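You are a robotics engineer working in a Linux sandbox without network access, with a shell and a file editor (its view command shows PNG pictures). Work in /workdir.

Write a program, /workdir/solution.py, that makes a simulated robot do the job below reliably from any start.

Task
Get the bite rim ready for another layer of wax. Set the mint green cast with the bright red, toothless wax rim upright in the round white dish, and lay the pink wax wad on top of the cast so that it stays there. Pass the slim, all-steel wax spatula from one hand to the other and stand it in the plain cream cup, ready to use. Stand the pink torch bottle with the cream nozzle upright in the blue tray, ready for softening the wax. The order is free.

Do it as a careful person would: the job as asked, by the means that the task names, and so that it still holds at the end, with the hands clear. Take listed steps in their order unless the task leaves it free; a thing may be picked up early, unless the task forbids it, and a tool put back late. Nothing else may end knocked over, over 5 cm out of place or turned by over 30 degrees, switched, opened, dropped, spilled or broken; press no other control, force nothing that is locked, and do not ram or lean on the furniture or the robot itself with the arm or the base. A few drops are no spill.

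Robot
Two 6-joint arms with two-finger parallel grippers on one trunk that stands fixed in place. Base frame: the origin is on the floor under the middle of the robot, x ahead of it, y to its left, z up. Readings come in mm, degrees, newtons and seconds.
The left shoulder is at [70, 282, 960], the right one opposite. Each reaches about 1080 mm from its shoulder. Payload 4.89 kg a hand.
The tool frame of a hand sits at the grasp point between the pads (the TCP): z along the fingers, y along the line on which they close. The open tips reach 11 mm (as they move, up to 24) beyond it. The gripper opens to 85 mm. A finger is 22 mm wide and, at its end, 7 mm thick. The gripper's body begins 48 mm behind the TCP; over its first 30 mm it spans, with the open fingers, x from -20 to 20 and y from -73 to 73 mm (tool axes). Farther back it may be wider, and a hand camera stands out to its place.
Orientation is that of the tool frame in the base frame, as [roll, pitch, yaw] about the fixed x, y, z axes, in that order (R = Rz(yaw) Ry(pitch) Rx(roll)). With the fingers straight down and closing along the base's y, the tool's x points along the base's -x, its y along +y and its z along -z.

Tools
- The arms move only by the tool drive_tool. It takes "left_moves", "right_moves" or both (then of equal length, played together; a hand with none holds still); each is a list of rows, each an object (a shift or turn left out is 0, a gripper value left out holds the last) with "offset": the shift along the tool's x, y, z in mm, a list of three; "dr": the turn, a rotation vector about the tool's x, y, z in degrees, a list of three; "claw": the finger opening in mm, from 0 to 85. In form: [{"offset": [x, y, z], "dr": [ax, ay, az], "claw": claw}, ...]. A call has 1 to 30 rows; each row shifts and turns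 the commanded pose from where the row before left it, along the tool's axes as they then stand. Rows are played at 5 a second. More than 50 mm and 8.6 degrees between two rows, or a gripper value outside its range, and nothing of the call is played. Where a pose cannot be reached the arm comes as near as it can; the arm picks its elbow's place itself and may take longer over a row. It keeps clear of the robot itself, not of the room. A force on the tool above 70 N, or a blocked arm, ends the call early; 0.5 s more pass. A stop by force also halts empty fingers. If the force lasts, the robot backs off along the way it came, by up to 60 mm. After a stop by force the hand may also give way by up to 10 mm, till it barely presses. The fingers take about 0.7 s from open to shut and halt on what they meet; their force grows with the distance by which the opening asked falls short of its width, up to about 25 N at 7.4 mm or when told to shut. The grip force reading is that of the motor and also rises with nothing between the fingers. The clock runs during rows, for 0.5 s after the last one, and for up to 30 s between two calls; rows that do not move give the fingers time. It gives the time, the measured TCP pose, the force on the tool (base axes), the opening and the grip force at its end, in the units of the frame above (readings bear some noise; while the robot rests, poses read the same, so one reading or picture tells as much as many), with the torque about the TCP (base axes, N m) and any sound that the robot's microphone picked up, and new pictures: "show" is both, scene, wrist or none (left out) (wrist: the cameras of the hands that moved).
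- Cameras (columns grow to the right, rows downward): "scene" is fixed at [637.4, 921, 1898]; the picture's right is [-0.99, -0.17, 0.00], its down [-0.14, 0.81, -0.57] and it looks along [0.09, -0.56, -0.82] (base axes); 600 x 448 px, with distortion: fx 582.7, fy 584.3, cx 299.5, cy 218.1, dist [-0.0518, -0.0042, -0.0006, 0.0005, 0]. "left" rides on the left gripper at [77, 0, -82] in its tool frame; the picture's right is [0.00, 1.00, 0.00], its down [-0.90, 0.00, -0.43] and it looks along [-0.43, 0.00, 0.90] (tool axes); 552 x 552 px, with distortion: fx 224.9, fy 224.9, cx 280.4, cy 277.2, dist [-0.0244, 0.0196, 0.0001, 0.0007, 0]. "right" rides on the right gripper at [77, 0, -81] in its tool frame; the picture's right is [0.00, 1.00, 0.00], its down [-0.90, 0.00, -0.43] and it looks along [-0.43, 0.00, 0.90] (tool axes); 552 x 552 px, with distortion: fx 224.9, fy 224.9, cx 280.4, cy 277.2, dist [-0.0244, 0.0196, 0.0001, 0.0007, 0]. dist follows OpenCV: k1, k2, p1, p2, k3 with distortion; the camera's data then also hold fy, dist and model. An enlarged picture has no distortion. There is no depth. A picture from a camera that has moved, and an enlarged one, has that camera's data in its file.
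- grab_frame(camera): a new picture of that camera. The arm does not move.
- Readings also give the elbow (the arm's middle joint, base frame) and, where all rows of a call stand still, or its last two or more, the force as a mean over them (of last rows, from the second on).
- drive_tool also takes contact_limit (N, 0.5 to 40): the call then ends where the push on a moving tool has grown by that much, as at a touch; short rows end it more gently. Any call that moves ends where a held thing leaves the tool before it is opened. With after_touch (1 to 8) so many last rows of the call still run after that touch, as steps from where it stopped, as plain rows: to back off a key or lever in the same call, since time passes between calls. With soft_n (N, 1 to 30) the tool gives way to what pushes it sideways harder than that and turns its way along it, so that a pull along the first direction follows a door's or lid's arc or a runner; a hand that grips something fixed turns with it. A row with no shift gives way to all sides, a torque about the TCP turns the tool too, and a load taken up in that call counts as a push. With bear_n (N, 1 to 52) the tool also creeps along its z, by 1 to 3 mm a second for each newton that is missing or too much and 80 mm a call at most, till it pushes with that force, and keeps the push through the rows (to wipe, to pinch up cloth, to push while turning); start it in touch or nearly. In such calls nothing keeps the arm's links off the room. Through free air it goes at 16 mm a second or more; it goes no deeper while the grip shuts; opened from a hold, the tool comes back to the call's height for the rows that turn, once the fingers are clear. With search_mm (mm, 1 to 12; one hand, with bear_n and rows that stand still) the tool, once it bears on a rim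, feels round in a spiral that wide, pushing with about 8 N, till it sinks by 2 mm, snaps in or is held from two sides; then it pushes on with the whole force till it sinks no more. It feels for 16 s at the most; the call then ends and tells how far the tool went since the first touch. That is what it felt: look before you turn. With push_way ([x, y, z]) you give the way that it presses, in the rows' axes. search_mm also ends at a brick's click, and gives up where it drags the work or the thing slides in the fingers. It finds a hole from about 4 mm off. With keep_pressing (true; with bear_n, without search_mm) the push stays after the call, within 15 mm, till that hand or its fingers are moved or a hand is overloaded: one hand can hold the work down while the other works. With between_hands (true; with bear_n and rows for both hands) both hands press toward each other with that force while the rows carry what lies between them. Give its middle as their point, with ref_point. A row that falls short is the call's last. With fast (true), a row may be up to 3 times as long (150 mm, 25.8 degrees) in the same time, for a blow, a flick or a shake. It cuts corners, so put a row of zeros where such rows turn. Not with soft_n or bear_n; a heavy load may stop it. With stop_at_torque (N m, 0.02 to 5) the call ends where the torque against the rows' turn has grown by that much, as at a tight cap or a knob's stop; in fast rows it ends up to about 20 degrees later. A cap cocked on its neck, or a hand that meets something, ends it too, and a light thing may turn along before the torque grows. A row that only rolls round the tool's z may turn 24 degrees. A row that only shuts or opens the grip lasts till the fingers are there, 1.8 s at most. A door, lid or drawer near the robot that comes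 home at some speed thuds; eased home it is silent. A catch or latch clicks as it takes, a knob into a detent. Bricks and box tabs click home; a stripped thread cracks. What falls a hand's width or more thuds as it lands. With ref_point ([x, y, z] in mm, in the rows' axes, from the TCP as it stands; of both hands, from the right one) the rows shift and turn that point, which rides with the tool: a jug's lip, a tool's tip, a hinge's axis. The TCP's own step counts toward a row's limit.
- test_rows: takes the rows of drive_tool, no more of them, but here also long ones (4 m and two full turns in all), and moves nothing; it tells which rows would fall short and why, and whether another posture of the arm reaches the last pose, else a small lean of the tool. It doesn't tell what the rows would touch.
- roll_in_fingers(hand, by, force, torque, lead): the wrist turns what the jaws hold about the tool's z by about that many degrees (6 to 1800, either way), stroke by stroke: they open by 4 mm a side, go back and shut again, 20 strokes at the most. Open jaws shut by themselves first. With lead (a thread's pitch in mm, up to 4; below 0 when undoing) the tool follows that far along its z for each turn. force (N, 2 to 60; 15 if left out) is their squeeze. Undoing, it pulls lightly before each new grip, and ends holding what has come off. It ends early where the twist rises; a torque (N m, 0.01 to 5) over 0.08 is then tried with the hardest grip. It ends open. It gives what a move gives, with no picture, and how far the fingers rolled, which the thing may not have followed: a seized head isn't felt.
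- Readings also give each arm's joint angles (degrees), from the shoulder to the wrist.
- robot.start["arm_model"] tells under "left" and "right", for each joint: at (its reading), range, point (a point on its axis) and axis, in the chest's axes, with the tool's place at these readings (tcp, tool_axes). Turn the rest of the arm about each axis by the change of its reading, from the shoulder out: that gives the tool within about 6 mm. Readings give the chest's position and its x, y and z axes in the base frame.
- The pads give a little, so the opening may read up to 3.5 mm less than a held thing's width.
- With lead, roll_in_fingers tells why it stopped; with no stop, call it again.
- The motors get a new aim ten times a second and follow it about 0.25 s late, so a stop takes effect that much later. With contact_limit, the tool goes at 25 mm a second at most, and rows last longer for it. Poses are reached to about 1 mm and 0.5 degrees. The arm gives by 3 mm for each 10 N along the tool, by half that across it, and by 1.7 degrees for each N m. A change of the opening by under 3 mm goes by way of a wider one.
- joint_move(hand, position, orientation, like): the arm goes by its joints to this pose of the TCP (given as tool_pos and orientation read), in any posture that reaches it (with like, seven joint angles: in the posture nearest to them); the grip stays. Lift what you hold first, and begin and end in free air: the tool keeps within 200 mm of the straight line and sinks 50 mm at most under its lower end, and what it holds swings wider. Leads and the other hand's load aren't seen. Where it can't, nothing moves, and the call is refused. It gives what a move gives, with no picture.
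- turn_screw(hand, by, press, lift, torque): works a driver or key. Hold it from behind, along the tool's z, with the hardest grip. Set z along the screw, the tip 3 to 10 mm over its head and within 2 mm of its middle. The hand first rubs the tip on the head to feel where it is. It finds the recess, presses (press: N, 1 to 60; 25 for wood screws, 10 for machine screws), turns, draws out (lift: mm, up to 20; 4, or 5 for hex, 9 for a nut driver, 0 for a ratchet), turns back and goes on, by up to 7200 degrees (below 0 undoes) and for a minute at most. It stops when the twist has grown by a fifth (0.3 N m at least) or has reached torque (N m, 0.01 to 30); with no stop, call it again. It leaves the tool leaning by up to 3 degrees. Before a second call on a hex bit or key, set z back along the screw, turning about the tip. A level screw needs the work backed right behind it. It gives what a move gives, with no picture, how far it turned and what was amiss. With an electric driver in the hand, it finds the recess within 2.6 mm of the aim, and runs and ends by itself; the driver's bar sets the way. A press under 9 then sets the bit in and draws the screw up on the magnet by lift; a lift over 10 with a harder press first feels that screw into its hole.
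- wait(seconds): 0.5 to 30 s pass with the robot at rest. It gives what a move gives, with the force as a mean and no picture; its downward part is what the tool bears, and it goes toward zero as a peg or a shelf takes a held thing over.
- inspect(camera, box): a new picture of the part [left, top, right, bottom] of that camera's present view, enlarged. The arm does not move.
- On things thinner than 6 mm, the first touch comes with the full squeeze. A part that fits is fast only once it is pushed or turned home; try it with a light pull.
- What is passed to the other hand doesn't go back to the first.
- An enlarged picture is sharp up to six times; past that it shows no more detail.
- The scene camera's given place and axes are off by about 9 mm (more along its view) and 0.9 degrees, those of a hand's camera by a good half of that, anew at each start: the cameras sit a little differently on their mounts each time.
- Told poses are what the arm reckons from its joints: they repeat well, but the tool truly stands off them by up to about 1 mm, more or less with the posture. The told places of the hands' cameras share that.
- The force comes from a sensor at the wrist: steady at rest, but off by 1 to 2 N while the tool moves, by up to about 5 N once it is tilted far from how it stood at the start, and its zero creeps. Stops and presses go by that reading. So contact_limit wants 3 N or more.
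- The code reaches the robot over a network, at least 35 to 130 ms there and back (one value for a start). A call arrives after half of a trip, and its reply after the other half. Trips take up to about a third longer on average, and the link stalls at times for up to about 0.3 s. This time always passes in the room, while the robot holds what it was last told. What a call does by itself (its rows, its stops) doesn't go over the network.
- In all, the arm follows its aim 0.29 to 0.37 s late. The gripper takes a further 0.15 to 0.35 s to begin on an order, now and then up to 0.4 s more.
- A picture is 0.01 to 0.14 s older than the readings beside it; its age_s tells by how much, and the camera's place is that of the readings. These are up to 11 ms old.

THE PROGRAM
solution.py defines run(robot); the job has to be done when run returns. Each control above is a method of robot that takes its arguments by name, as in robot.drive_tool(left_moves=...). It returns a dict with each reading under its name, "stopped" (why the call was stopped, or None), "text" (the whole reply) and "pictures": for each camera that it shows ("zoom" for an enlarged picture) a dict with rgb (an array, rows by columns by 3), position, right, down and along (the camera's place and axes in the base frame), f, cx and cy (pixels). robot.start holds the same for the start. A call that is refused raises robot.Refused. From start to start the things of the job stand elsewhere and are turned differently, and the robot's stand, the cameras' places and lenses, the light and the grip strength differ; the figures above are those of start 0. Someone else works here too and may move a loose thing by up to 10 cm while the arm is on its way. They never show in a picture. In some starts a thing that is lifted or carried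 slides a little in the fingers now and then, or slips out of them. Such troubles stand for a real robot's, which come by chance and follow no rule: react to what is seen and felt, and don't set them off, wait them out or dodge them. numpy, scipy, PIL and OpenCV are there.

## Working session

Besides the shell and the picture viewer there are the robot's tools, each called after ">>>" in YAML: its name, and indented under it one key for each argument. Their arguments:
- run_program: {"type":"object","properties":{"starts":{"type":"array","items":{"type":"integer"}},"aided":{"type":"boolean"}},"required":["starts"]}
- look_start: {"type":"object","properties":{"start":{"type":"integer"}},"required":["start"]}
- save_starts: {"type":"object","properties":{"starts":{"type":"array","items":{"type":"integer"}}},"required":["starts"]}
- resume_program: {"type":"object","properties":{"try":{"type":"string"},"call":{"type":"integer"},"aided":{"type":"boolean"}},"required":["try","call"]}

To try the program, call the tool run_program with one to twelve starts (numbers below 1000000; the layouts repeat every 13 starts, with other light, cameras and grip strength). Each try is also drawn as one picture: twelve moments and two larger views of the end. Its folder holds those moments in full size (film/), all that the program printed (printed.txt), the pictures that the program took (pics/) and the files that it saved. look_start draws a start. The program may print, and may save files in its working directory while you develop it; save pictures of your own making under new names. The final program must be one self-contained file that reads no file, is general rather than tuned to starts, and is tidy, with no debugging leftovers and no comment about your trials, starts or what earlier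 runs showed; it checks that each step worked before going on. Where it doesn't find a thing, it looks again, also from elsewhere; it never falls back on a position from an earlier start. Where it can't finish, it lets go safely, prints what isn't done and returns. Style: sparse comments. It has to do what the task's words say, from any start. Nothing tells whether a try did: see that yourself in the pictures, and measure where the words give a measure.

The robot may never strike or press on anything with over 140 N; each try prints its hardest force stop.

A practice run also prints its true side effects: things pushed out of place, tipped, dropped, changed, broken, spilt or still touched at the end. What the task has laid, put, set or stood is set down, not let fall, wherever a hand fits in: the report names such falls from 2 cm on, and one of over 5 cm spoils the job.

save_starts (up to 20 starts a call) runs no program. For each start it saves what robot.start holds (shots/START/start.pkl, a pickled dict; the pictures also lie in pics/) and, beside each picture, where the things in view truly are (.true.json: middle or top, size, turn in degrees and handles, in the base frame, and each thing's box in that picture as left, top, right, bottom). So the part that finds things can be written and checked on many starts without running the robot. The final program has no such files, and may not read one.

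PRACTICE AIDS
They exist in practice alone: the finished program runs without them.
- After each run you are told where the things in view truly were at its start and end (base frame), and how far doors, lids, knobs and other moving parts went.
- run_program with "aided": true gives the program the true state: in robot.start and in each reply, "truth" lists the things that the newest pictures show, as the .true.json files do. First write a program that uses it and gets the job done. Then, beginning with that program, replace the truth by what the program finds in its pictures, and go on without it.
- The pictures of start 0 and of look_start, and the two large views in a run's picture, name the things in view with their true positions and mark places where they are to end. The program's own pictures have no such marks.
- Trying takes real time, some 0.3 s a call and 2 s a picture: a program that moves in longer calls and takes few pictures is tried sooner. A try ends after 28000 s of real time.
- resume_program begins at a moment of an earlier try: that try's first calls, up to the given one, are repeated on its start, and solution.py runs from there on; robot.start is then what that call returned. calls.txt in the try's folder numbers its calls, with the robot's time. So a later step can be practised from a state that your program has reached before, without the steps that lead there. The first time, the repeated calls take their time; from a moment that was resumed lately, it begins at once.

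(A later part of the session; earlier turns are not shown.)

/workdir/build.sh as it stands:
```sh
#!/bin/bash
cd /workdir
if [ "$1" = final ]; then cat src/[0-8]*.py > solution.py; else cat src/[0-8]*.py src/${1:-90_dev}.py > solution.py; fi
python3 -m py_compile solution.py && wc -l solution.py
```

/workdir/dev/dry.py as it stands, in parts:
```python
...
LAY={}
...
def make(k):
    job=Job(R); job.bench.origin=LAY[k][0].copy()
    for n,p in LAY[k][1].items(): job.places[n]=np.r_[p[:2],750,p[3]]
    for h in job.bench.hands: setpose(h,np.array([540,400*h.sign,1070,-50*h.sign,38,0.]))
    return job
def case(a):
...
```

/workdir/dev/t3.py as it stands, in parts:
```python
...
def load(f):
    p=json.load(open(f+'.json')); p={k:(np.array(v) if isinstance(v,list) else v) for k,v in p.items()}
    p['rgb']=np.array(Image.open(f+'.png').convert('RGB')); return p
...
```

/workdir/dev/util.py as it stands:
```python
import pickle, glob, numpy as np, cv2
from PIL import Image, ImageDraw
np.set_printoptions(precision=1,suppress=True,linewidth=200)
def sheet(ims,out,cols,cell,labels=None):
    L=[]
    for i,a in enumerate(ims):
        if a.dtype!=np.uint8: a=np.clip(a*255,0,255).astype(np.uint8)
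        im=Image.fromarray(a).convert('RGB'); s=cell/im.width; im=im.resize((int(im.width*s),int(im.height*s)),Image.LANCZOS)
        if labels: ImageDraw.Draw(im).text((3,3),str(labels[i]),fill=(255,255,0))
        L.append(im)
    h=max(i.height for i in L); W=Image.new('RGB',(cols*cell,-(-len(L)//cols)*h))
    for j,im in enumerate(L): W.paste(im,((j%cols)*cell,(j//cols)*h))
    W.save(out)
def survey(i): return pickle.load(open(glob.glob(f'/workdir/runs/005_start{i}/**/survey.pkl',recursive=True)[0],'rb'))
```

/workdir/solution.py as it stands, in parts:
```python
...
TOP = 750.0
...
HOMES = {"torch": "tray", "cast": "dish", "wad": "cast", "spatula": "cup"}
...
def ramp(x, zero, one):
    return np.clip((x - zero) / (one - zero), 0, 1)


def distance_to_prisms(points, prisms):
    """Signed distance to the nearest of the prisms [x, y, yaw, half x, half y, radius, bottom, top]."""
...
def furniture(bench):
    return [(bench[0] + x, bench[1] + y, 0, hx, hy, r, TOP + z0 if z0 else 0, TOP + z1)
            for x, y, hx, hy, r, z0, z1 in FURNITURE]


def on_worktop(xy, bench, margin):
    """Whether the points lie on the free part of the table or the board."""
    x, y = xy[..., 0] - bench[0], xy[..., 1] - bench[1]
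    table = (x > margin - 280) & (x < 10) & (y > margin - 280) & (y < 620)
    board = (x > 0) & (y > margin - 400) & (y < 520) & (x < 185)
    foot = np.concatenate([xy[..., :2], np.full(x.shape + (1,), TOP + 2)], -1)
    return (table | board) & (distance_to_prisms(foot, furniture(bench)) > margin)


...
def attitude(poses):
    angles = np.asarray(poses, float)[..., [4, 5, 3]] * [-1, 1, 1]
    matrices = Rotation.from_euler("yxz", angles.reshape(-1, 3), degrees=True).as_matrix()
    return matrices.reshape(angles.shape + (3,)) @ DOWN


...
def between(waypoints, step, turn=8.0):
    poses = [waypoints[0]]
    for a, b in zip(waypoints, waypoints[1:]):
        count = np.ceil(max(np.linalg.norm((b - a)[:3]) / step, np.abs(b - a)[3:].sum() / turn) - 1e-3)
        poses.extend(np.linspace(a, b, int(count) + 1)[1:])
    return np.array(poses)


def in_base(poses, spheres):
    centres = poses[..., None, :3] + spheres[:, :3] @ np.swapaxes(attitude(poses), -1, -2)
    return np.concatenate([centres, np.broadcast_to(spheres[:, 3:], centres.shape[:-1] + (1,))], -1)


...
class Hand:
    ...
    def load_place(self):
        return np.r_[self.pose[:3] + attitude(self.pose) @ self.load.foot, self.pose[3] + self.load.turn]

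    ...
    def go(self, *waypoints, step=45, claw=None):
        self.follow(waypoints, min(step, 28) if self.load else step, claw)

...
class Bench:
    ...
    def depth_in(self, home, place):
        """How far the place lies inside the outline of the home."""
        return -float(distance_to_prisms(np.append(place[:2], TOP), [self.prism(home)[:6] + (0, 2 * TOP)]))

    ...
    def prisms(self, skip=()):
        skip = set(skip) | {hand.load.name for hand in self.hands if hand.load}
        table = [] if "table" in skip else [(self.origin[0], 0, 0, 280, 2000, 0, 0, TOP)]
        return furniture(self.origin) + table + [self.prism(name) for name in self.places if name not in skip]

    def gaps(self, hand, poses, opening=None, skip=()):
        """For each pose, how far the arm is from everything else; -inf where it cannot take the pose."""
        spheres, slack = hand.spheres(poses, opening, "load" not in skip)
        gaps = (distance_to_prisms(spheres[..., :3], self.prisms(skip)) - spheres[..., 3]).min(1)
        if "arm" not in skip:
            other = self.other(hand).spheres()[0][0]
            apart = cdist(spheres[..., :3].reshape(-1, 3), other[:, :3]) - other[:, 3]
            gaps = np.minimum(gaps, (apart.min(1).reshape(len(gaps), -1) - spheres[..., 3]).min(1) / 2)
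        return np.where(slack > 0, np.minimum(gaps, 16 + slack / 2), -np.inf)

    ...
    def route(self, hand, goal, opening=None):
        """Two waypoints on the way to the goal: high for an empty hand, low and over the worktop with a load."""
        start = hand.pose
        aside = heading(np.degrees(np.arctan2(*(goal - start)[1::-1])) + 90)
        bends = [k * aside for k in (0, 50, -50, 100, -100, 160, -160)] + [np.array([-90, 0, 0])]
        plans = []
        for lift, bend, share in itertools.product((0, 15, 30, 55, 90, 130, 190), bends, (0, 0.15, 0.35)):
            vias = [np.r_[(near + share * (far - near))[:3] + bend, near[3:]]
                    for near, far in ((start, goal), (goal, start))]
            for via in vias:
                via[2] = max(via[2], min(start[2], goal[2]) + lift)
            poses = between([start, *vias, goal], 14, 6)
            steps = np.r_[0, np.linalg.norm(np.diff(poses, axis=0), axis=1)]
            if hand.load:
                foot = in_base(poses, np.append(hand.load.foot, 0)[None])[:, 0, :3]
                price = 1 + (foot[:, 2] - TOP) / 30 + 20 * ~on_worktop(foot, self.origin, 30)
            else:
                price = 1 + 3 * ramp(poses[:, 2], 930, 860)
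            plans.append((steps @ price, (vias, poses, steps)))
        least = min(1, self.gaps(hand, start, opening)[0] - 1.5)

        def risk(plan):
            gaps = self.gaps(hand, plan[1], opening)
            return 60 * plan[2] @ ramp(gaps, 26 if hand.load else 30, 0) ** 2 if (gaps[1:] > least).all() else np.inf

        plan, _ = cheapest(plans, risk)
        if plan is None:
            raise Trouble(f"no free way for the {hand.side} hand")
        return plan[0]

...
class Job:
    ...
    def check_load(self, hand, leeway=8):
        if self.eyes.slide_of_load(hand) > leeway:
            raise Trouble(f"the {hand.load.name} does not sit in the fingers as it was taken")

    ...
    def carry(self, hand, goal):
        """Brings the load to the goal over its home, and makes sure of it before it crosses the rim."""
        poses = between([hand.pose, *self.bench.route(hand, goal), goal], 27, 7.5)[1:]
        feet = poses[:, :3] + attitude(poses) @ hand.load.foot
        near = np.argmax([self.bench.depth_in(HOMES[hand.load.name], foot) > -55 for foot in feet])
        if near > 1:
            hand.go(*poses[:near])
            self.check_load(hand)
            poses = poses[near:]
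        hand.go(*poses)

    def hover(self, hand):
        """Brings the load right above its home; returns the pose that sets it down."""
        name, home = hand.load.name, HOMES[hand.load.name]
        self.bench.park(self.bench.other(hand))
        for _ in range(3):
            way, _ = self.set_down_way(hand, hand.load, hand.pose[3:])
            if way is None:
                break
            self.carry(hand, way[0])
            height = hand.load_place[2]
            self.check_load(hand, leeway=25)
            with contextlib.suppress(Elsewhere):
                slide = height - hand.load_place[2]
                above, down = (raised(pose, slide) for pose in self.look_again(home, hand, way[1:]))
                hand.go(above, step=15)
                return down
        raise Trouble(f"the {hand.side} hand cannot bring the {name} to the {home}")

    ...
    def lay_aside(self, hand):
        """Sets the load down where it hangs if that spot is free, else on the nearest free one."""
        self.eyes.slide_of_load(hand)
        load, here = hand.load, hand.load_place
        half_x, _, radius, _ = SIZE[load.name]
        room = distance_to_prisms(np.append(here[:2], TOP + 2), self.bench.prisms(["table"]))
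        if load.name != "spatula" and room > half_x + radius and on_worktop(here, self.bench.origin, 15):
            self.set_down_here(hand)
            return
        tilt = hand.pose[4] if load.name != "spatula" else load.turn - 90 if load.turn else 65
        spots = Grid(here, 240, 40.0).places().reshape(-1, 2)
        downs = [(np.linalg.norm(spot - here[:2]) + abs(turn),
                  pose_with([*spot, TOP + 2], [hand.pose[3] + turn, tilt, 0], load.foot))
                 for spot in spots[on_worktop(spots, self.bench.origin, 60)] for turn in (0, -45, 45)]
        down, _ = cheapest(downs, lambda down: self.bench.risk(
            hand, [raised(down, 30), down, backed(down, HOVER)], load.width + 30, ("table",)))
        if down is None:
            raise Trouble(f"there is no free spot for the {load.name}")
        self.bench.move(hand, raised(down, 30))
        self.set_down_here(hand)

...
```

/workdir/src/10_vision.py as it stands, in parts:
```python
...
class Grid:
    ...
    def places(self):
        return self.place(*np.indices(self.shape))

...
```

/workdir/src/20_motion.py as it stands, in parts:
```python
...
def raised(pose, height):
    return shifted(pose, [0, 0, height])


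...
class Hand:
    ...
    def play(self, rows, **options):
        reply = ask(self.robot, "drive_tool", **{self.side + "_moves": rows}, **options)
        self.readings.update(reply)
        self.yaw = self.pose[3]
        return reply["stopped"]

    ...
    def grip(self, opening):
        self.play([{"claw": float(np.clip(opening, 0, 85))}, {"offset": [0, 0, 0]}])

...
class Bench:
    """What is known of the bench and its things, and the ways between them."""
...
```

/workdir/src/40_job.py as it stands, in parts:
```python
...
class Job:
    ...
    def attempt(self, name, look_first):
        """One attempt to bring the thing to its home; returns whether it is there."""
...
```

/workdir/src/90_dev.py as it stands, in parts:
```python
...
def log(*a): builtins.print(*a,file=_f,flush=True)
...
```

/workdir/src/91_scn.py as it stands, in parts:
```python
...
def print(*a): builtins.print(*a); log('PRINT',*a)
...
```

View /tmp/drag.png

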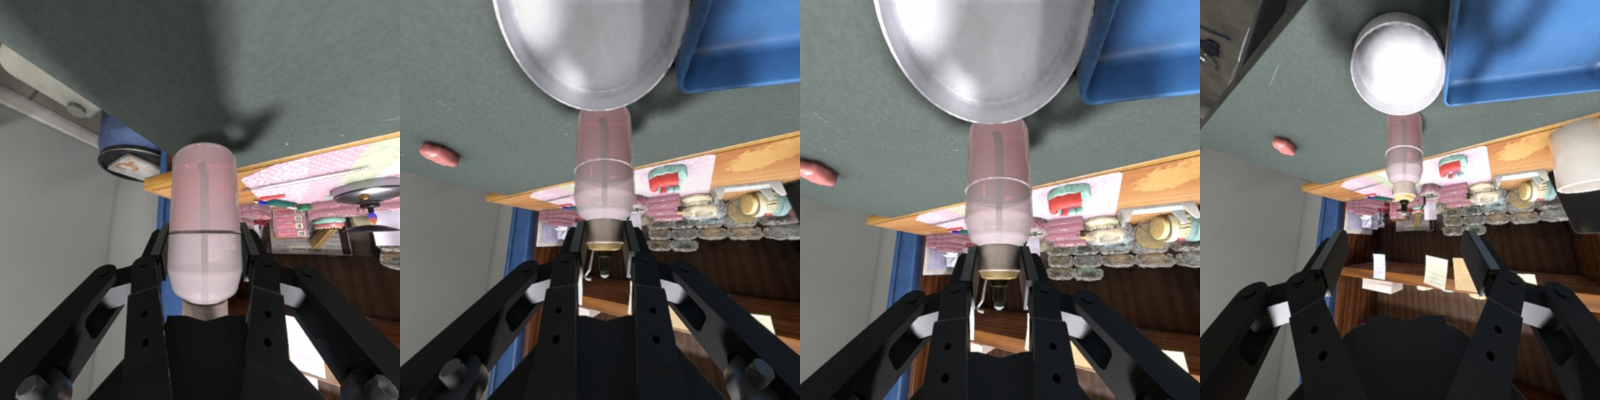

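```bash
cd /workdir && cp solution.py /tmp/sol_v36.py && cp -r src /tmp/src_v36 && cat > /tmp/edit2.py <<'EOF'
import glob
def sub(old,new):
    hits=[f for f in sorted(glob.glob('src/[0-8]*.py')) if old in open(f).read()]
    assert len(hits)==1,(old,hits)
    s=open(hits[0]).read(); assert s.count(old)==1
    open(hits[0],'w').write(s.replace(old,new))
sub('''def on_worktop(xy, bench, margin):
''','''def beneath(points):
    """The spots just over the worktop that lie under the points."""
    return np.concatenate([points[..., :2], np.full(points.shape[:-1] + (1,), TOP + 2)], -1)


def on_worktop(xy, bench, margin):
''')
sub('''    foot = np.concatenate([xy[..., :2], np.full(x.shape + (1,), TOP + 2)], -1)
    return (table | board) & (distance_to_prisms(foot, furniture(bench)) > margin)
''','''    return (table | board) & (distance_to_prisms(beneath(xy), furniture(bench)) > margin)
''')
sub('''    def gaps(self, hand, poses, opening=None, skip=()):
''','''    def room_under(self, points):
        return distance_to_prisms(beneath(points), self.prisms(["table"]))

    def gaps(self, hand, poses, opening=None, skip=()):
''')
sub('''"""Two waypoints on the way to the goal: high for an empty hand, low and over the worktop with a load."""''',
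    '''"""Two waypoints on the way to the goal: high for an empty hand, low and over free worktop with a load."""''')
sub('''                foot = in_base(poses, np.append(hand.load.foot, 0)[None])[:, 0, :3]
                price = 1 + (foot[:, 2] - TOP) / 30 + 20 * ~on_worktop(foot, self.origin, 30)
''','''                feet = poses[:, :3] + attitude(poses) @ hand.load.foot
                price = (1 + (feet[:, 2] - TOP) / 30 + 20 * ~on_worktop(feet, self.origin, 30)
                         + 10 * ramp(self.room_under(feet) - hand.load.width / 2, 18, 0))
''')
sub('''        """Brings the load to the goal over its home, and makes sure of it before it crosses the rim."""
        poses = between([hand.pose, *self.bench.route(hand, goal), goal], 27, 7.5)[1:]
        feet = poses[:, :3] + attitude(poses) @ hand.load.foot
        near = np.argmax([self.bench.depth_in(HOMES[hand.load.name], foot) > -55 for foot in feet])
        if near > 1:
            hand.go(*poses[:near])
            self.check_load(hand)
            poses = poses[near:]
        hand.go(*poses)
''','''        """Brings the load to the goal, and makes sure of it each time before it crosses something."""
        poses = between([hand.pose, *self.bench.route(hand, goal), goal], 24, 7.5)
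        over = self.bench.room_under(poses[:, :3] + attitude(poses) @ hand.load.foot) < hand.load.width / 2 + 6
        edges = np.flatnonzero(over[1:] & ~over[:-1])
        leeways = {len(poses) - 1: 25}
        if hand.load.name == "torch":  # it can slide so far down that its foot would push a rim along
            leeways.update({edge + 2: 20 for edge in edges if edge + 3 < len(poses)})
        leeways.update({edge: 8 for edge in edges if edge})
        stops = sorted(leeways)
        for start, stop in zip([0, *stops], stops):
            hand.go(*poses[start + 1:stop + 1])
            self.check_load(hand, leeways[stop])
''')
sub('''            self.carry(hand, way[0])
            height = hand.load_place[2]
            self.check_load(hand, leeway=25)
            with contextlib.suppress(Elsewhere):
                slide = height - hand.load_place[2]
''','''            foot = hand.load.foot
            self.carry(hand, way[0])
            slide = attitude(hand.pose)[2] @ (foot - hand.load.foot)
            with contextlib.suppress(Elsewhere):
''')
sub('''        room = distance_to_prisms(np.append(here[:2], TOP + 2), self.bench.prisms(["table"]))
        if load.name != "spatula" and room > half_x + radius and on_worktop(here, self.bench.origin, 15):
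''','''        free = self.bench.room_under(here) > half_x + radius and on_worktop(here, self.bench.origin, 15)
        if free and load.name != "spatula":
''')
EOF
python3 /tmp/edit2.py && ./build.sh final && awk 'length>120{print FNR": "length}' solution.py; cat dev/dry.py; cat src/91_scn.py
```

```text
1336 solution.py
from lib import *
import sol_lib,sys,time,io,contextlib,collections
from multiprocessing import Pool
S=pickle.load(open('/workdir/shots/0/start.pkl','rb'))
class R: start=S
LAY={}
for run in sorted(glob.glob('/workdir/runs/01[2345]*')):
    k=int(run.split('start')[-1])%13
    if k not in LAY:
        log=pickle.load(open(run+'/log.pkl','rb')); e=[e for e in log if 'pick' in e['tag']][0]
        LAY[k]=(log[-1]['origin'],{n:true_place(e['truth'],n) for n in NAMES})
def setpose(h,p):
    h.readings[h.side+'_tool_pos']=p[:3].copy(); h.readings[h.side+'_orientation']=Rotation.from_matrix(attitude(p)).as_euler('xyz',degrees=True); h.yaw=p[3]
def follow(h,w,step,claw=None,**o):
    touch='contact_limit' in o and step<=3
    setpose(h,raised(w[-1],{1.2:5,2:12,3:20}[step]) if touch else np.array(w[-1],float))
    if claw is not None: h.readings[h.side+'_opening']=claw
    return touch
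def grip(h,o): h.readings[h.side+'_opening']=o if o else h.want
Hand.follow=follow; Hand.grip=grip; Hand.holds=lambda h,w:True; Hand.want=6
Eyes.locate=lambda *a:True; Eyes.slide_of_load=lambda *a:0; Eyes.cup_filled=lambda *a:True; Eyes.find_bench=lambda s:0; Eyes.search=lambda *a:[]
_cg=Job.choose_grasp
def cg(s,n):
    g=_cg(s,n); g.hand.want=g.load.width; s.left.want=6 if n=='spatula' else s.left.want; return g
Job.choose_grasp=cg
def free(job,n,p,m=3):
    hx,hy,r,_=SIZE[n]; pts=np.column_stack([outline(hx,hy,r),np.full(20,2.)]); pts=np.vstack([pts,pts*.5,pts*.25,pts*.75]); pts=turned(pts,p[3])+[p[0],p[1],TOP]
    return on_worktop(pts,job.bench.origin,2).all() and distance_to_prisms(pts,job.bench.prisms(['table',n])).min()>m
def make(k):
    job=Job(R); job.bench.origin=LAY[k][0].copy()
    for n,p in LAY[k][1].items(): job.places[n]=np.r_[p[:2],750,p[3]]
    for h in job.bench.hands: setpose(h,np.array([540,400*h.sign,1070,-50*h.sign,38,0.]))
    return job
def case(a):
    k,n,seed=a; rng=np.random.default_rng(seed); job=make(k)
    if n=='left':
        for m in('torch','cast','wad'):
            h=HOMES[m]; job.places[m]=np.r_[job.places[h][:2],job.places[h][2]+SEAT[h][2],0]; job.done.add(m)
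        job.passed=True; n='spatula'
        while 1:
            u=rng.random(); p=np.r_[u*job.places['cup'][:2]+(1-u)*(job.bench.origin+[-100,0])+rng.normal(0,50,2),750,rng.uniform(0,180)]
            if free(job,n,p): job.places[n]=p; break
    elif n:
        for _ in range(200):
            p=job.places[n]+np.r_[rng.uniform(60,100)*heading(rng.uniform(0,360)),rng.uniform(-25,25)]
            if free(job,n,p,8): job.places[n]=p; break
    p=job.places.get(n); p=None if p is None else (p-np.r_[job.bench.origin,0,0]).round().astype(int)[[0,1,3]].tolist()
    out=io.StringIO(); fin=Job.finish
    with contextlib.redirect_stdout(out):
        try:
            for m in HOMES:
                if m in job.done: continue
                for i in range(3):
                    try:
                        if job.attempt(m,False): job.done.add(m); break
                    except Trouble as t: print(m,t); job.empty_hands()
            for m in list(job.done):
                if not job.still_in_place(m): print('check',m)
            job.withdraw()
        except Trouble as t: print('FATAL',t)
    return a,p,len(job.done)==4,list(dict.fromkeys(out.getvalue().splitlines()))
if __name__=='__main__':
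    cases=[(k,n or None,1000*i+k) for n in sys.argv[1].split(',') for k in sorted(LAY) for i in range(int(sys.argv[2]))]
    bad=collections.Counter()
    with Pool(2) as P:
        for a,p,ok,out in P.imap(case,cases):
            bad[a[1],ok]+=1
            if out: print(a,p,ok,'; '.join(out)[:170],flush=True)
    print(bad)


# ================= development only
import pickle, time, sys, traceback
import builtins
_f=open('dev.txt','w')
def log(*a): builtins.print(*a,file=_f,flush=True)
def print(*a): builtins.print(*a); log('PRINT',*a)
np.set_printoptions(precision=1, suppress=True, linewidth=200)
NAMES={'cast':'mint cast with wax rim','dish':'white plastic dish','spatula':'steel wax spatula','cup':'instrument cup','torch':'alcohol torch bottle','tray':'finished tray','wad':'pink wax wad'}
def true_place(T,n):
    t=T[NAMES[n]]; c=t.get('centre',t.get('top'))
    return np.array([c[0],c[1],t['foot_top_z'][0] if 'foot_top_z' in t else 750,t['yaw']+{'cast':-90,'wad':90}.get(n,0)],float)
class Spy:
    def __init__(s,robot):
        s.r=robot; s.start=robot.start; s.Refused=robot.Refused; s.T={}; s.n=0; s.t=0; s.log=[]; s.take(robot.start)
    def take(s,o):
        for t in o.get('truth') or []:
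            old=s.T.get(t['name']); s.T[t['name']]=t
            if old is not None and t['name'] in NAMES.values():
                a,b=(np.array(x.get('centre',x.get('top'))) for x in (old,t))
                if np.abs(a-b).max()>3: log('      truth',t['name'],a,'->',b,t.get('yaw'),t.get('tilt'))
    def __getattr__(s,k):
        f=getattr(s.r,k)
        def g(**kw):
            o=f(**kw); s.n+=1; s.t=o.get('time_s',s.t)
            if k=='drive_tool':
                for h in('left','right'):
                    if h+'_moves' in kw:
                        log(f"  #{s.n} t{s.t} {h} n{len(kw[h+'_moves'])}",np.array(o[h+'_tool_pos']),np.array(o[h+'_orientation']),'F',np.array(o[h+'_wrist_force']),'open',o[h+'_opening'],o[h+'_grasp_force'],(o['stopped'] or '')[:110])
                extra=[l for l in o['text'].split('\n') if l and not l.startswith(('time_s','left_','right_','chest','left joints','right joints','stopped in','truth'))]
                if extra: log('   TEXT',str(extra)[:400])
            s.take(o)
            return o
        return g
def stack():
    out=[]; f=sys._getframe(2); name=None
    while f and f.f_code.co_name!='run':
        if not f.f_code.co_name.startswith(('<','_')): out.append(f.f_code.co_name)
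        name=name or f.f_locals.get('name'); f=f.f_back
    return '/'.join(out[::-1]),name
_view=Eyes.view
def _v(self,hand,*a,**k):
    v=_view(self,hand,*a,**k)
    if v is not None:
        r=self.robot; p=dict(v.picture); p['rgb']=cv2.imencode('.png',p['rgb'])[1]; path,name=stack()
        r.log.append(dict(tag=f'{path}:{name}',n=r.n,side=hand.side,picture=p,fix=hand.fix.copy(),gain=hand.gain,blockers=v.blockers,truth=dict(r.T),pose=hand.pose,opening=hand.opening,places={k:x.copy() for k,x in self.bench.places.items()},origin=self.bench.origin,load=tuple(hand.load) if hand.load else None,args=a))
    return v
Eyes.view=_v
def error(T,n,p):
    if p is None or NAMES[n] not in T: return ''
    d=p-true_place(T,n); d[3]=wrap(d[3],SYMMETRY[n]) if SYMMETRY[n] else 0
    return d.round().astype(int)
_sight=Eyes.sighting
def _s(self,name,hand,centre):
    p,s=_sight(self,name,hand,centre)
    log(f' SEE #{self.robot.n}',stack()[0],name,hand.side,'%.2f'%s,p,'err',error(self.robot.T,name,p)); return p,s
Eyes.sighting=_s
_check=Eyes.slide_of_load
def _c(self,hand):
    s=_check(self,hand)
    log(f' LOAD #{self.robot.n}',hand.load.name,'slid %.1f'%s,'err',error(self.robot.T,hand.load.name,hand.load_place)); return s
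Eyes.slide_of_load=_c
_filled=filled
def filled(v,c):
    x=_filled(v,c); log(' FILLED %.3f'%x); return x
_cal=calibrate
def calibrate(v,c):
    x=_cal(v,c); log(' CAL',x[0].round(2).tolist(),x[1]); return x
_rel=Job.release
def _r(self,hand,floor):
    log(' RELEASE',hand.load.name,'early %.1f'%(hand.load_place[2]-floor)); _rel(self,hand,floor)
Job.release=_r
_clear=Job.clear_hands
def _ch(self):
    for h in self.bench.hands: self.eyes.view(h)
    self.eyes.robot.grab_frame(camera='scene'); _clear(self)
Job.clear_hands=_ch
_run=run
def run(robot):
    spy=Spy(robot); t=time.time()
    try: _run(spy)
    finally:
        log('END real %.0f cpu %.0f robot %.0f'%(time.time()-t,time.process_time(),spy.t)); pickle.dump(spy.log,open('log.pkl','wb'))
_once=set()
_hover=Job.hover
def _h(self,hand):
    d=_hover(self,hand)
    if hand.load.name not in _once:
        _once.add(hand.load.name); raise Trouble('scenario abort')
    return d
Job.hover=_h
_move=Bench.move
def _m(self,hand,goal,opening=None):
    if opening==40 and self.other(hand).load and 'pass' not in _once:
        _once.add('pass'); raise Trouble('scenario abort pass')
    _move(self,hand,goal,opening)
Bench.move=_m
```

```bash
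cd /workdir && cat > /tmp/edit3.py <<'EOF'
exec(open('/tmp/edit2.py').read().split("sub('''def on_worktop")[0])
sub('''        over = self.bench.room_under(poses[:, :3] + attitude(poses) @ hand.load.foot) < hand.load.width / 2 + 6
        edges = np.flatnonzero(over[1:] & ~over[:-1])
        leeways = {len(poses) - 1: 25}
        if hand.load.name == "torch":  # it can slide so far down that its foot would push a rim along
            leeways.update({edge + 2: 20 for edge in edges if edge + 3 < len(poses)})
        leeways.update({edge: 8 for edge in edges if edge})
''','''        over = self.bench.room_under(poses[:, :3] + attitude(poses) @ hand.load.foot) < hand.load.width / 2
        entries = np.flatnonzero(over[1:] & ~over[:-1]) + 1
        leeways = {entry - 2: 8 for entry in entries if entry > 2}
        if hand.load.name == "torch":  # it can slide so far down that its foot would push a rim along
            leeways.update({entry + 1: 20 for entry in entries if entry + 2 < len(poses)})
        leeways[len(poses) - 1] = 25
''')
EOF
python3 /tmp/edit3.py && ./build.sh final && cat build.sh && head -12 dev/lib.py && cat > dev/dry2.py <<'EOF'
from dry import *
import time
rec=[]
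_route=Bench.route
def route(s,hand,goal,opening=None):
    t=time.process_time(); v=_route(s,hand,goal,opening); t=time.process_time()-t
    if hand.load:
        n=hand.load.name
        poses=between([hand.pose,*v,goal],5); feet=poses[:,:3]+attitude(poses)@hand.load.foot
        skip=['table',HOMES[n]]+(['dish'] if n=='wad' else [])
        sp=feet.copy(); sp[:,2]=TOP+2
        room=distance_to_prisms(sp,s.prisms(skip))-hand.load.width/2
        L=np.linalg.norm(np.diff(feet,axis=0),axis=1)
        rec.append(f"{n[:2]} L{L.sum():.0f} o{L[room[1:]<0].sum():.0f} z{np.median(feet[:,2])-TOP:.0f} off{L[~on_worktop(feet,s.origin,25)[1:]].sum():.0f} {t:.1f}s")
    return v
Bench.route=route
def one(k):
    rec.clear(); a,p,ok,out=case((k,None,0)); return k,ok,out,list(rec)
if __name__=='__main__':
    with Pool(2) as P:
        for k,ok,out,r in P.imap(one,sorted(LAY)): print(k,ok,out,' | '.join(r))
EOF
cd dev && timeout 500 python3 dry2.py
```

```text
1336 solution.py
#!/bin/bash
cd /workdir
if [ "$1" = final ]; then cat src/[0-8]*.py > solution.py; else cat src/[0-8]*.py src/${1:-90_dev}.py > solution.py; fi
python3 -m py_compile solution.py && wc -l solution.py
import glob,os,sys
from util import *
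src=''.join(open(f).read() for f in sorted(glob.glob('/workdir/src/[0-8]*.py')))
open('/tmp/sol_lib.py','w').write(src); sys.path.insert(0,'/tmp')
from sol_lib import *
NAMES={'cast':'mint cast with wax rim','dish':'white plastic dish','spatula':'steel wax spatula','cup':'instrument cup','torch':'alcohol torch bottle','tray':'finished tray','wad':'pink wax wad'}
def true_place(T,n):
    t=T[NAMES[n]]; c=t.get('centre',t.get('top'))
    return np.array([c[0],c[1],t['foot_top_z'][0] if 'foot_top_z' in t else 750,t['yaw']+{'cast':-90,'wad':90}.get(n,0)],float)
def own_blockers(pic,opening=85):
    A=np.array([pic['right'],pic['down'],pic['along']]).T
    Ct=np.array([[0,1,0],[-.9029,0,-.4298],[-.4298,0,.9029]]).T
0 True [] to L643 o0 z52 off0 0.2s | ca L204 o0 z33 off0 0.2s | wa L326 o0 z42 off0 0.2s | sp L173 o0 z30 off0 0.2s | sp L537 o0 z65 off0 0.2s
1 True [] to L588 o0 z38 off0 0.3s | ca L219 o0 z33 off0 0.2s | wa L105 o0 z42 off0 0.2s | sp L186 o0 z30 off0 0.2s | sp L540 o0 z66 off0 0.2s
2 True [] to L612 o59 z52 off0 0.3s | ca L160 o0 z39 off0 0.2s | wa L218 o0 z42 off0 0.2s | sp L197 o0 z30 off0 0.2s | sp L455 o0 z66 off0 0.3s
3 True [] to L536 o0 z52 off0 0.2s | ca L302 o0 z33 off0 0.2s | wa L289 o0 z42 off0 0.2s | sp L172 o0 z30 off0 0.2s | sp L548 o0 z66 off0 0.2s
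4 True [] to L639 o0 z52 off0 0.3s | ca L466 o0 z33 off0 0.2s | wa L289 o0 z52 off0 0.2s | sp L128 o0 z30 off0 0.2s | sp L476 o0 z65 off0 0.2s
5 True [] to L560 o0 z52 off0 0.2s | ca L202 o0 z33 off0 0.2s | wa L278 o0 z49 off0 0.2s | sp L145 o0 z30 off0 0.2s | sp L523 o0 z66 off0 0.2s
6 True [] to L496 o0 z52 off0 0.2s | ca L303 o0 z33 off0 0.2s | wa L235 o0 z42 off0 0.2s | sp L138 o0 z30 off0 0.2s | sp L519 o0 z66 off0 0.2s
7 True [] to L545 o0 z38 off0 0.2s | ca L263 o0 z33 off0 0.2s | wa L200 o0 z42 off0 0.2s | sp L212 o0 z30 off0 0.2s | sp L441 o0 z66 off0 0.2s
8 True [] to L604 o0 z52 off0 0.2s | ca L273 o0 z33 off0 0.2s | wa L155 o0 z42 off0 0.2s | sp L204 o0 z29 off0 0.2s | sp L577 o0 z66 off0 0.3s
9 True [] to L529 o0 z52 off0 0.3s | ca L320 o0 z33 off0 0.2s | wa L250 o0 z42 off0 0.2s | sp L163 o0 z30 off0 0.2s | sp L486 o0 z66 off0 0.2s
10 True [] to L593 o0 z52 off0 0.3s | ca L230 o0 z33 off0 0.3s | wa L255 o0 z42 off0 0.3s | sp L128 o0 z30 off0 0.3s | sp L578 o0 z65 off0 0.2s
11 True [] to L541 o0 z43 off0 0.2s | ca L247 o0 z33 off0 0.2s | wa L318 o0 z49 off0 0.2s | sp L192 o0 z30 off0 0.2s | sp L576 o0 z71 off0 0.3s
12 True [] to L472 o0 z52 off0 0.3s | ca L157 o0 z33 off0 0.2s | wa L227 o0 z42 off0 0.2s | sp L141 o0 z30 off0 0.3s | sp L530 o0 z71 off0 0.3s
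```

```bash
cd /workdir && mv src /tmp/src_new && cp -r /tmp/src_v36 src && (cd dev && timeout 280 python3 dry2.py | cut -d'|' -f1,2); rm -r src && cp -r /tmp/src_new src && cd dev && cat > /tmp/t.py <<'EOF'
import sys; sys.path.insert(0,'/workdir/dev')
from dry import *
_route=Bench.route
def route(s,hand,goal,opening=None):
    v=_route(s,hand,goal,opening)
    if hand.load and hand.load.name=='torch':
        poses=between([hand.pose,*v,goal],40); feet=poses[:,:3]+attitude(poses)@hand.load.foot
        print(s.origin,{k:p[:2].round() for k,p in s.places.items()})
        print(np.c_[feet,poses[:,3],s.room_under(feet),s.gaps(hand,poses)].round())
    return v
Bench.route=route
case((2,None,0)) if 0 else None
job=make(2); job.attempt('torch',False)
EOF
python3 /tmp/t.py
```

```text
0 True [] to L618 o124 z52 off0 0.3s | ca L204 o0 z33 off0 0.1s 
1 True [] to L488 o146 z52 off0 0.4s | ca L188 o0 z39 off0 0.1s 
2 True [] to L512 o142 z52 off0 0.2s | ca L160 o0 z39 off0 0.1s 
3 True [] to L536 o0 z52 off0 0.4s | ca L302 o0 z33 off0 0.2s 
4 True [] to L627 o0 z52 off0 0.3s | ca L466 o0 z33 off0 0.1s 
5 True [] to L547 o119 z52 off0 0.3s | ca L168 o0 z39 off0 0.1s 
6 True [] to L482 o10 z52 off0 0.4s | ca L303 o0 z33 off0 0.2s 
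7 True [] to L455 o111 z52 off0 0.2s | ca L288 o0 z33 off0 0.2s 
8 True [] to L569 o39 z52 off0 0.4s | ca L273 o0 z33 off0 0.2s 
9 True [] to L474 o0 z52 off0 0.2s | ca L320 o0 z33 off0 0.1s 
10 True [] to L566 o79 z52 off0 0.5s | ca L230 o0 z33 off0 0.2s 
11 True [] to L452 o135 z52 off0 0.2s | ca L217 o0 z33 off0 0.1s 
12 True [] to L438 o0 z52 off0 0.2s | ca L157 o0 z33 off0 0.1s 
[795.  51.] {'cast': array([839.,  86.]), 'dish': array([690.,  -2.]), 'spatula': array([869., -74.]), 'cup': array([892., 296.]), 'torch': array([ 720., -180.]), 'tray': array([646., 330.]), 'wad': array([557.,  37.])}
[[ 720. -180.  772.  -30.  134.   22.]
 [ 742. -158.  780.  -30.  117.   30.]
 [ 765. -136.  787.  -30.  106.   37.]
 [ 787. -114.  794.  -30.   86.   44.]
 [ 809.  -91.  802.  -30.   59.   48.]
 [ 804.  -52.  802.  -30.   54.   48.]
 [ 799.  -13.  802.  -30.   49.   48.]
 [ 794.   26.  802.  -30.   39.   31.]
 [ 789.   66.  802.  -30.   17.   21.]
 [ 784.  105.  802.  -30.   24.   23.]
 [ 779.  144.  802.  -30.   48.   36.]
 [ 774.  184.  802.  -30.   80.   45.]
 [ 769.  223.  802.  -30.   89.   44.]
 [ 764.  262.  802.  -30.   75.   43.]
 [ 736.  278.  802.  -30.   45.   35.]
 [ 709.  294.  802.  -30.   15.   23.]
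 [ 682.  309.  803.  -30.   -2.   23.]
 [ 655.  325.  803.  -30.   -2.   23.]]
```

```bash
cd /workdir && diff -r src /tmp/src_new && cp src/90_dev.py src/92_slide.py && cat >> src/92_slide.py <<'EOF'
_checks=[]
_cl=Job.check_load
def _k(self,hand,leeway=8):
    _cl(self,hand,leeway)
    if hand.load.name=='torch' and leeway==8 and not _checks and self.bench.depth_in('tray',hand.load_place)>-85:
        _checks.append(1); log('SCENARIO slide')
        p=hand.pose; hand.go(raised(p,-40)); hand.grip(56); hand.play([{"offset":(attitude(p).T@[0,0,40]).tolist()},{"offset":[0,0,0]}]); hand.grip(0)
Job.check_load=_k
EOF
./build.sh 92_slide
```

```text
1428 solution.py
```

>>> run_program:
  starts: [63,66,69,72]
  aided: true

```text
start 63: the program ran to its end; ended at 257 s after 176 calls; force stops 0; side effects: none; picture: runs/022_start63/film.png
truly, at the start (base frame, mm): mint cast with wax rim middle [781.0, 163.0, 766.0], turned -110.0 degrees; white plastic dish middle [632.0, -6.0, 758.0], turned 120.0 degrees; steel wax spatula middle [777.0, -126.0, 754.0], turned 94.0 degrees; instrument cup middle [794.0, 308.0, 798.0], turned -116.0 degrees; alcohol torch bottle middle [620.0, -230.0, 807.0], turned -90.0 degrees; finished tray top [591.0, 214.0, 754.0], turned 114.0 degrees; pink wax wad middle [477.0, -81.0, 760.0], turned 159.0 degrees; torch head middle [620.0, -231.0, 828.0], turned -90.0 degrees; white note middle [891.0, -187.0, 1012.0], turned -90.0 degrees; cream note middle [885.0, 22.0, 1012.0], turned -90.0 degrees; yellow note middle [892.0, 218.0, 1027.0], turned -90.0 degrees; blue job tray middle [591.0, 214.0, 765.0], turned 114.0 degrees; beige note middle [893.0, 103.0, 1012.0], turned -90.0 degrees; wick holder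 middle [865.0, -69.0, 777.0], turned -90.0 degrees; red wax strip middle [852.0, -209.0, 753.0], turned -90.0 degrees; blue study cast middle [987.0, 30.0, 1071.0], turned -88.0 degrees
truly, at the end (base frame, mm): mint cast with wax rim middle [631.0, -8.0, 769.0], turned -112.0 degrees; white plastic dish middle [631.0, -6.0, 758.0], turned 119.0 degrees; steel wax spatula middle [772.0, 307.0, 833.0], turned -179.0 degrees; instrument cup middle [794.0, 308.0, 798.0], turned -116.0 degrees; alcohol torch bottle middle [612.0, 224.0, 811.0], turned -90.0 degrees; finished tray top [609.0, 226.0, 754.0], turned 116.0 degrees; pink wax wad middle [636.0, -11.0, 779.0], turned 71.0 degrees; torch head middle [612.0, 223.0, 832.0], turned -90.0 degrees; blue job tray middle [609.0, 226.0, 765.0], turned 116.0 degrees; yellow note middle [892.0, 218.0, 1027.0], turned -90.0 degrees; white note middle [891.0, -187.0, 1012.0], turned -90.0 degrees; black phone middle [913.0, 370.0, 829.0], turned -46.0 degrees
truly, parts that move: tooth case lid turns from 0 (shut) to 150 (open) degrees: -0 at the start, -0 to -0 on the way, -0 at the end; tooth case lid turns from 0 (shut) to 150 (open) degrees: -0 at the start, -0 to -0 on the way, -0 at the end; tooth case lid turns from 0 (shut) to 150 (open) degrees: -0 at the start, -0 to -0 on the way, -0 at the end; tooth case lid turns from 0 (shut) to 150 (open) degrees: -0 at the start, -0 to -0 on the way, -0 at the end; tooth case lid turns from 0 (shut) to 150 (open) degrees: -0 at the start, -0 to -0 on the way, -0 at the end; tooth case lid turns from 0 (shut) to 150 (open) degrees: -0 at the start, -0 to -0 on the way, -0 at the end; tooth case lid turns from 0 (shut) to 150 (open) degrees: -0 at the start, -0 to -0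 on the way, -0 at the end; tooth case lid turns from 0 (shut) to 150 (open) degrees: -0 at the start, -0 to -0 on the way, -0 at the end
torch: the torch does not sit in the fingers as it was taken

start 66: the program ran to its end; ended at 253 s after 177 calls; force stops 0; side effects: none; picture: runs/022_start66/film.png
truly, at the start (base frame, mm): mint cast with wax rim middle [842.0, 174.0, 766.0], turned -19.0 degrees; white plastic dish middle [678.0, 60.0, 758.0], turned -166.0 degrees; steel wax spatula middle [875.0, -119.0, 754.0], turned -85.0 degrees; instrument cup middle [833.0, 371.0, 798.0], turned 156.0 degrees; alcohol torch bottle middle [720.0, -180.0, 807.0], turned -90.0 degrees; finished tray top [628.0, 303.0, 754.0], turned 68.0 degrees; pink wax wad middle [616.0, -71.0, 760.0], turned 60.0 degrees; torch head middle [720.0, -181.0, 828.0], turned -90.0 degrees; blue job tray middle [628.0, 303.0, 765.0], turned 68.0 degrees; yellow note middle [992.0, 268.0, 1027.0], turned -90.0 degrees; beige note middle [993.0, 153.0, 1012.0], turned -90.0 degrees; black phone middle [1013.0, 420.0, 829.0], turned -46.0 degrees
truly, at the end (base frame, mm): mint cast with wax rim middle [677.0, 59.0, 769.0], turned -20.0 degrees; white plastic dish middle [678.0, 60.0, 758.0], turned -165.0 degrees; steel wax spatula middle [812.0, 370.0, 832.0], turned -3.0 degrees; instrument cup middle [833.0, 371.0, 798.0], turned 156.0 degrees; alcohol torch bottle middle [605.0, 315.0, 811.0], turned -91.0 degrees; finished tray top [603.0, 316.0, 754.0], turned 67.0 degrees; pink wax wad middle [678.0, 65.0, 778.0], turned -14.0 degrees; torch head middle [605.0, 313.0, 832.0], turned -91.0 degrees; blue job tray middle [603.0, 316.0, 765.0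], turned 67.0 degrees
truly, parts that move: tooth case lid turns from 0 (shut) to 150 (open) degrees: -0 at the start, -0 to -0 on the way, -0 at the end; tooth case lid turns from 0 (shut) to 150 (open) degrees: -0 at the start, -0 to -0 on the way, -0 at the end; tooth case lid turns from 0 (shut) to 150 (open) degrees: -0 at the start, -0 to -0 on the way, -0 at the end; tooth case lid turns from 0 (shut) to 150 (open) degrees: -0 at the start, -0 to -0 on the way, -0 at the end; tooth case lid turns from 0 (shut) to 150 (open) degrees: -0 at the start, -0 to -0 on the way, -0 at the end; tooth case lid turns from 0 (shut) to 150 (open) degrees: -0 at the start, -0 to -0 on the way, -0 at the end; tooth case lid turns from 0 (shut) to 150 (open) degrees: -0 at the start, -0 to -0 on the way, -0 at the end; tooth case lid turns from 0 (shut) to 150 (open) degrees: -0 at the start, -0 to -0 on the way, -0 at the end
torch: the torch does not sit in the fingers as it was taken

start 69: the program ran to its end; ended at 279 s after 195 calls; force stops 0; side effects: none; picture: runs/022_start69/film.png
truly, at the start (base frame, mm): mint cast with wax rim middle [862.0, 56.0, 766.0], turned -12.0 degrees; white plastic dish middle [517.0, -292.0, 758.0], turned -96.0 degrees; steel wax spatula middle [809.0, -211.0, 754.0], turned -117.0 degrees; instrument cup middle [864.0, 160.0, 798.0], turned 62.0 degrees; alcohol torch bottle middle [670.0, -330.0, 807.0], turned -90.0 degrees; finished tray top [622.0, 289.0, 754.0], turned -101.0 degrees; pink wax wad middle [763.0, -359.0, 760.0], turned 60.0 degrees; torch head middle [670.0, -331.0, 828.0], turned -90.0 degrees; white note middle [941.0, -287.0, 1012.0], turned -90.0 degrees; blue job tray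 middle [622.0, 289.0, 765.0], turned -101.0 degrees; cream note middle [935.0, -78.0, 1012.0], turned -90.0 degrees; yellow note middle [942.0, 118.0, 1027.0], turned -90.0 degrees
truly, at the end (base frame, mm): mint cast with wax rim middle [517.0, -286.0, 769.0], turned -17.0 degrees; white plastic dish middle [517.0, -292.0, 758.0], turned -96.0 degrees; steel wax spatula middle [842.0, 158.0, 833.0], turned 1.0 degrees; instrument cup middle [864.0, 160.0, 798.0], turned 62.0 degrees; alcohol torch bottle middle [629.0, 331.0, 811.0], turned -98.0 degrees; finished tray top [628.0, 332.0, 754.0], turned -100.0 degrees; pink wax wad middle [518.0, -280.0, 779.0], turned -12.0 degrees; torch head middle [629.0, 330.0, 832.0], turned -98.0 degrees; blue job tray middle [628.0, 332.0, 765.0], turned -100.0 degrees; white note middle [941.0, -287.0, 1012.0], turned -90.0 degrees
truly, parts that move: tooth case lid turns from 0 (shut) to 150 (open) degrees: -0 at the start, -0 to -0 on the way, -0 at the end; tooth case lid turns from 0 (shut) to 150 (open) degrees: -0 at the start, -0 to -0 on the way, -0 at the end; tooth case lid turns from 0 (shut) to 150 (open) degrees: -0 at the start, -0 to -0 on the way, -0 at the end; tooth case lid turns from 0 (shut) to 150 (open) degrees: -0 at the start, -0 to -0 on the way, -0 at the end; tooth case lid turns from 0 (shut) to 150 (open) degrees: -0 at the start, -0 to -0 on the way, -0 at the end; tooth case lid turns from 0 (shut) to 150 (open) degrees: -0 at the start, -0 to -0 on the way, -0 at the end; tooth case lid turns from 0 (shut) to 150 (open) degrees: -0 at the start, -0 to -0 on the way, -0 at the end; tooth case lid turns from 0 (shut) to 150 (open) degrees: -0 at the start, -0 to -0 on the way, -0 at the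 end
torch: the torch does not sit in the fingers as it was taken
wad: the wad slipped from the right hand

start 72: the program ran to its end; ended at 1190 s after 932 calls; force stops 0; side effects: torch tipped; picture: runs/022_start72/film.png
truly, at the start (base frame, mm): mint cast with wax rim middle [887.0, 22.0, 766.0], turned -106.0 degrees; white plastic dish middle [632.0, -99.0, 758.0], turned -49.0 degrees; steel wax spatula middle [827.0, -226.0, 754.0], turned 94.0 degrees; instrument cup middle [792.0, 187.0, 798.0], turned -140.0 degrees; alcohol torch bottle middle [670.0, -330.0, 807.0], turned -90.0 degrees; finished tray top [588.0, 95.0, 754.0], turned 136.0 degrees; pink wax wad middle [626.0, -227.0, 760.0], turned 14.0 degrees; torch head middle [670.0, -331.0, 828.0], turned -90.0 degrees; white note middle [941.0, -287.0, 1012.0], turned -90.0 degrees; yellow note middle [942.0, 118.0, 1027.0], turned -90.0 degrees; tooth case lid middle [976.0, -415.0, 811.0], turned to -0.0 degrees (shut 0.0, open 150.0); tooth case lid middle [966.0, -441.0, 795.0], turned to -0.0 degrees (shut 0.0, open 150.0); tooth case middle [976.0, -415.0, 803.0], turned -175.0 degrees; tooth case lid middle [981.0, -392.0, 811.0], turned to -0.0 degrees (shut 0.0, open 150.0); tooth case middle [966.0, -441.0, 787.0], turned -176.0 degrees; tooth case lid middle [972.0, -462.0, 795.0], turned to 0.0 degrees (shut 0.0, open 150.0)
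truly, at the end (base frame, mm): mint cast with wax rim middle [650.0, -115.0, 769.0], turned -4.0 degrees; white plastic dish middle [648.0, -118.0, 758.0], turned -46.0 degrees; steel wax spatula middle [771.0, 186.0, 832.0], turned 176.0 degrees; instrument cup middle [792.0, 187.0, 798.0], turned -140.0 degrees; alcohol torch bottle middle [602.0, -23.0, 775.0], turned -49.0 degrees; finished tray top [601.0, 114.0, 754.0], turned 143.0 degrees; pink wax wad middle [649.0, -111.0, 779.0], turned -1.0 degrees; white note middle [941.0, -287.0, 1012.0], turned -90.0 degrees; blue job tray middle [601.0, 114.0, 765.0], turned 143.0 degrees
truly, parts that move: tooth case lid turns from 0 (shut) to 150 (open) degrees: -0 at the start, -0 to -0 on the way, -0 at the end; tooth case lid turns from 0 (shut) to 150 (open) degrees: -0 at the start, -0 to -0 on the way, -0 at the end; tooth case lid turns from 0 (shut) to 150 (open) degrees: -0 at the start, -0 to -0 on the way, -0 at the end; tooth case lid turns from 0 (shut) to 150 (open) degrees: 0 at the start, 0 to 0 on the way, 0 at the end; tooth case lid turns from 0 (shut) to 150 (open) degrees: -0 at the start, -0 to -0 on the way, -0 at the end; tooth case lid turns from 0 (shut) to 150 (open) degrees: -0 at the start, -0 to -0 on the way, -0 at the end; tooth case lid turns from 0 (shut) to 150 (open) degrees: -0 at the start, -0 to -0 on the way, -0 at the end; tooth case lid turns from 0 (shut) to 150 (open) degrees: -0 at the start, -0 to -0 on the way, -0 at the end
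torch: the torch does not sit in the fingers as it was taken
torch: the torch is not to be found
torch: the torch is not to be found
torch: the torch is not to be found
torch: the torch is not to be found
torch: the torch is not to be found
torch: the torch is not to be found
torch: the torch is not to be found
wad: the wad is not where it was last seen
torch: the torch is not in sight
torch: the torch is not to be found
torch: the torch is not to be found
torch: the torch is not to be found
torch: the torch is not to be found
torch: the torch is not to be found
torch: the torch is not to be found
torch: the torch is not to be found
torch: the torch is not in sight
torch: the torch is not to be found
torch: the torch is not to be found
torch: the torch is not to be found
torch: the torch is not to be found
torch: the torch is not to be found
torch: the torch is not to be found
torch: the torch is not to be found
Not done: bringing the torch to the tray.
```

```bash
cd /workdir && grep -n -A26 SCENARIO runs/022_start72/dev.txt | cut -c1-175; cd dev && python3 - <<'EOF'
import pickle,cv2,numpy as np
log=pickle.load(open('/workdir/runs/022_start72/log.pkl','rb'))
idx=[i for i,e in enumerate(log) if 'slide_of_load' in e['tag'] or 'clear_hands' in e['tag']][:7]
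idx=list(range(idx[1],idx[1]+8))
ims=[cv2.resize(cv2.imdecode(log[i]['picture']['rgb'],1)[...,::-1],(330,330)) for i in idx]
print([(log[i]['n'],log[i]['side'],log[i]['tag'][-30:]) for i in idx])
cv2.imwrite('/tmp/tip.png',np.vstack([np.hstack(ims[:4]),np.hstack(ims[4:])]))
EOF
```

```text
36:SCENARIO slide
37-  #42 t60.0 right n3 [507.8  16.5 829.3] [-179.9   50.4 -150. ] F [ 0.1  0.3 -1. ] open 50.4 23.9 
38-      truth alcohol torch bottle [511.  19. 855.] -> [512.  19. 815.] -91.0 0
39-  #43 t61.3 right n2 [507.8  16.5 829.3] [-179.9   50.4 -150. ] F [0.2 0.4 0.4] open 56.4 0.1 
40-      truth alcohol torch bottle [512.  19. 815.] -> [512.  16. 807.] -89.0 0
41-  #44 t62.3 right n2 [508.1  16.7 869.3] [-179.9   50.4 -150. ] F [0.8 0.8 0.2] open 56.9 0.1 
42-  #45 t64.5 right n2 [508.7  16.2 872.7] [-179.8   50.7 -150.1] F [1.3 0.2 8.6] open 29.2 24.6 
43-  #46 t66.0 right n4 [557.8  64.7 869.2] [-179.7   50.1 -149.9] F [0.3 0.4 0.7] open 29.5 24.3 
44-      truth alcohol torch bottle [512.  18. 807.] -> [540.  52. 810.] -81.0 27
45- LOAD #47 torch slid 44.6 err [22 15  9  0]
46-PRINT torch: the torch does not sit in the fingers as it was taken
47- LOAD #51 torch slid -0.2 err [22 15  9  0]
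48-  #52 t69.6 right n9 [558.6 -16.  897.5] [ 179.4   50.2 -150.6] F [ 0.1  1.3 -0.8] open 29.5 24.6 
49-      truth alcohol torch bottle [540.  52. 810.] -> [541. -28. 838.] -81.0 26
50-  #53 t72.6 right n19 [558.6 -15.7 868.8] [ 179.5   50.1 -150.5] F [0.2 0.5 0.1] open 29.5 24.5 stopped in row 12 (right hand): the force on the tool changed by as much as 
51-      truth alcohol torch bottle [541. -28. 838.] -> [541. -28. 810.] -80.0 27
52- RELEASE torch early 2.6
53-  #54 t74.5 right n2 [558.6 -15.7 868.8] [ 179.5   50.2 -150.5] F [0.1 0.6 0.4] open 59.5 0.0 
54-      truth white plastic dish [632. -99. 758.] -> [ 645. -115.  758.] -46.0 0
55-      truth alcohol torch bottle [541. -28. 810.] -> [621. -45. 775.] 129.0 90
56-      truth finished tray [591.  98. 754.] -> [601. 114. 754.] 143.0 None
57-  #55 t76.2 right n5 [535.5 -29.3 891.6] [ 179.5   50.2 -150.5] F [ 0.5  0.8 -0.1] open 59.5 0.1 
58-      truth alcohol torch bottle [621. -45. 775.] -> [617. -40. 775.] 128.0 90
59-  #56 t77.4 right n3 [498.7 -50.5 926.3] [ 179.4   50.2 -150.6] F [0.7 1.  0.4] open 85.2 0.1 
60- SEE #57 work/finish/attempt/in_place/find/locate tray left 0.98 [604.5 110.8 750.  142.2] err [ 3 -3  0 -1]
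61- SEE #58 work/finish/attempt/in_place/find/locate torch left 0.28 [599.8 -56.2 750.    0. ] err [-17 -16   8   0]
62- SEE #60 work/finish/attempt/in_place/find/locate/best_sighting torch left 0.29 [599.1 -58.1 750.    0. ] err [-18 -18   8   0]
[(41, 'right', 'check_load/slide_of_load:torch'), (47, 'right', 'check_load/slide_of_load:torch'), (48, 'left', 'work/finish/empty_hands:torch'), (49, 'right', 'work/finish/empty_hands:torch'), (51, 'right', '/lay_aside/slide_of_load:torch'), (57, 'left', 'lace/find/locate/sighting:tray'), (58, 'left', 'ace/find/locate/sighting:torch'), (59, 'left', 'mpt/in_place/find/locate:torch')]
```

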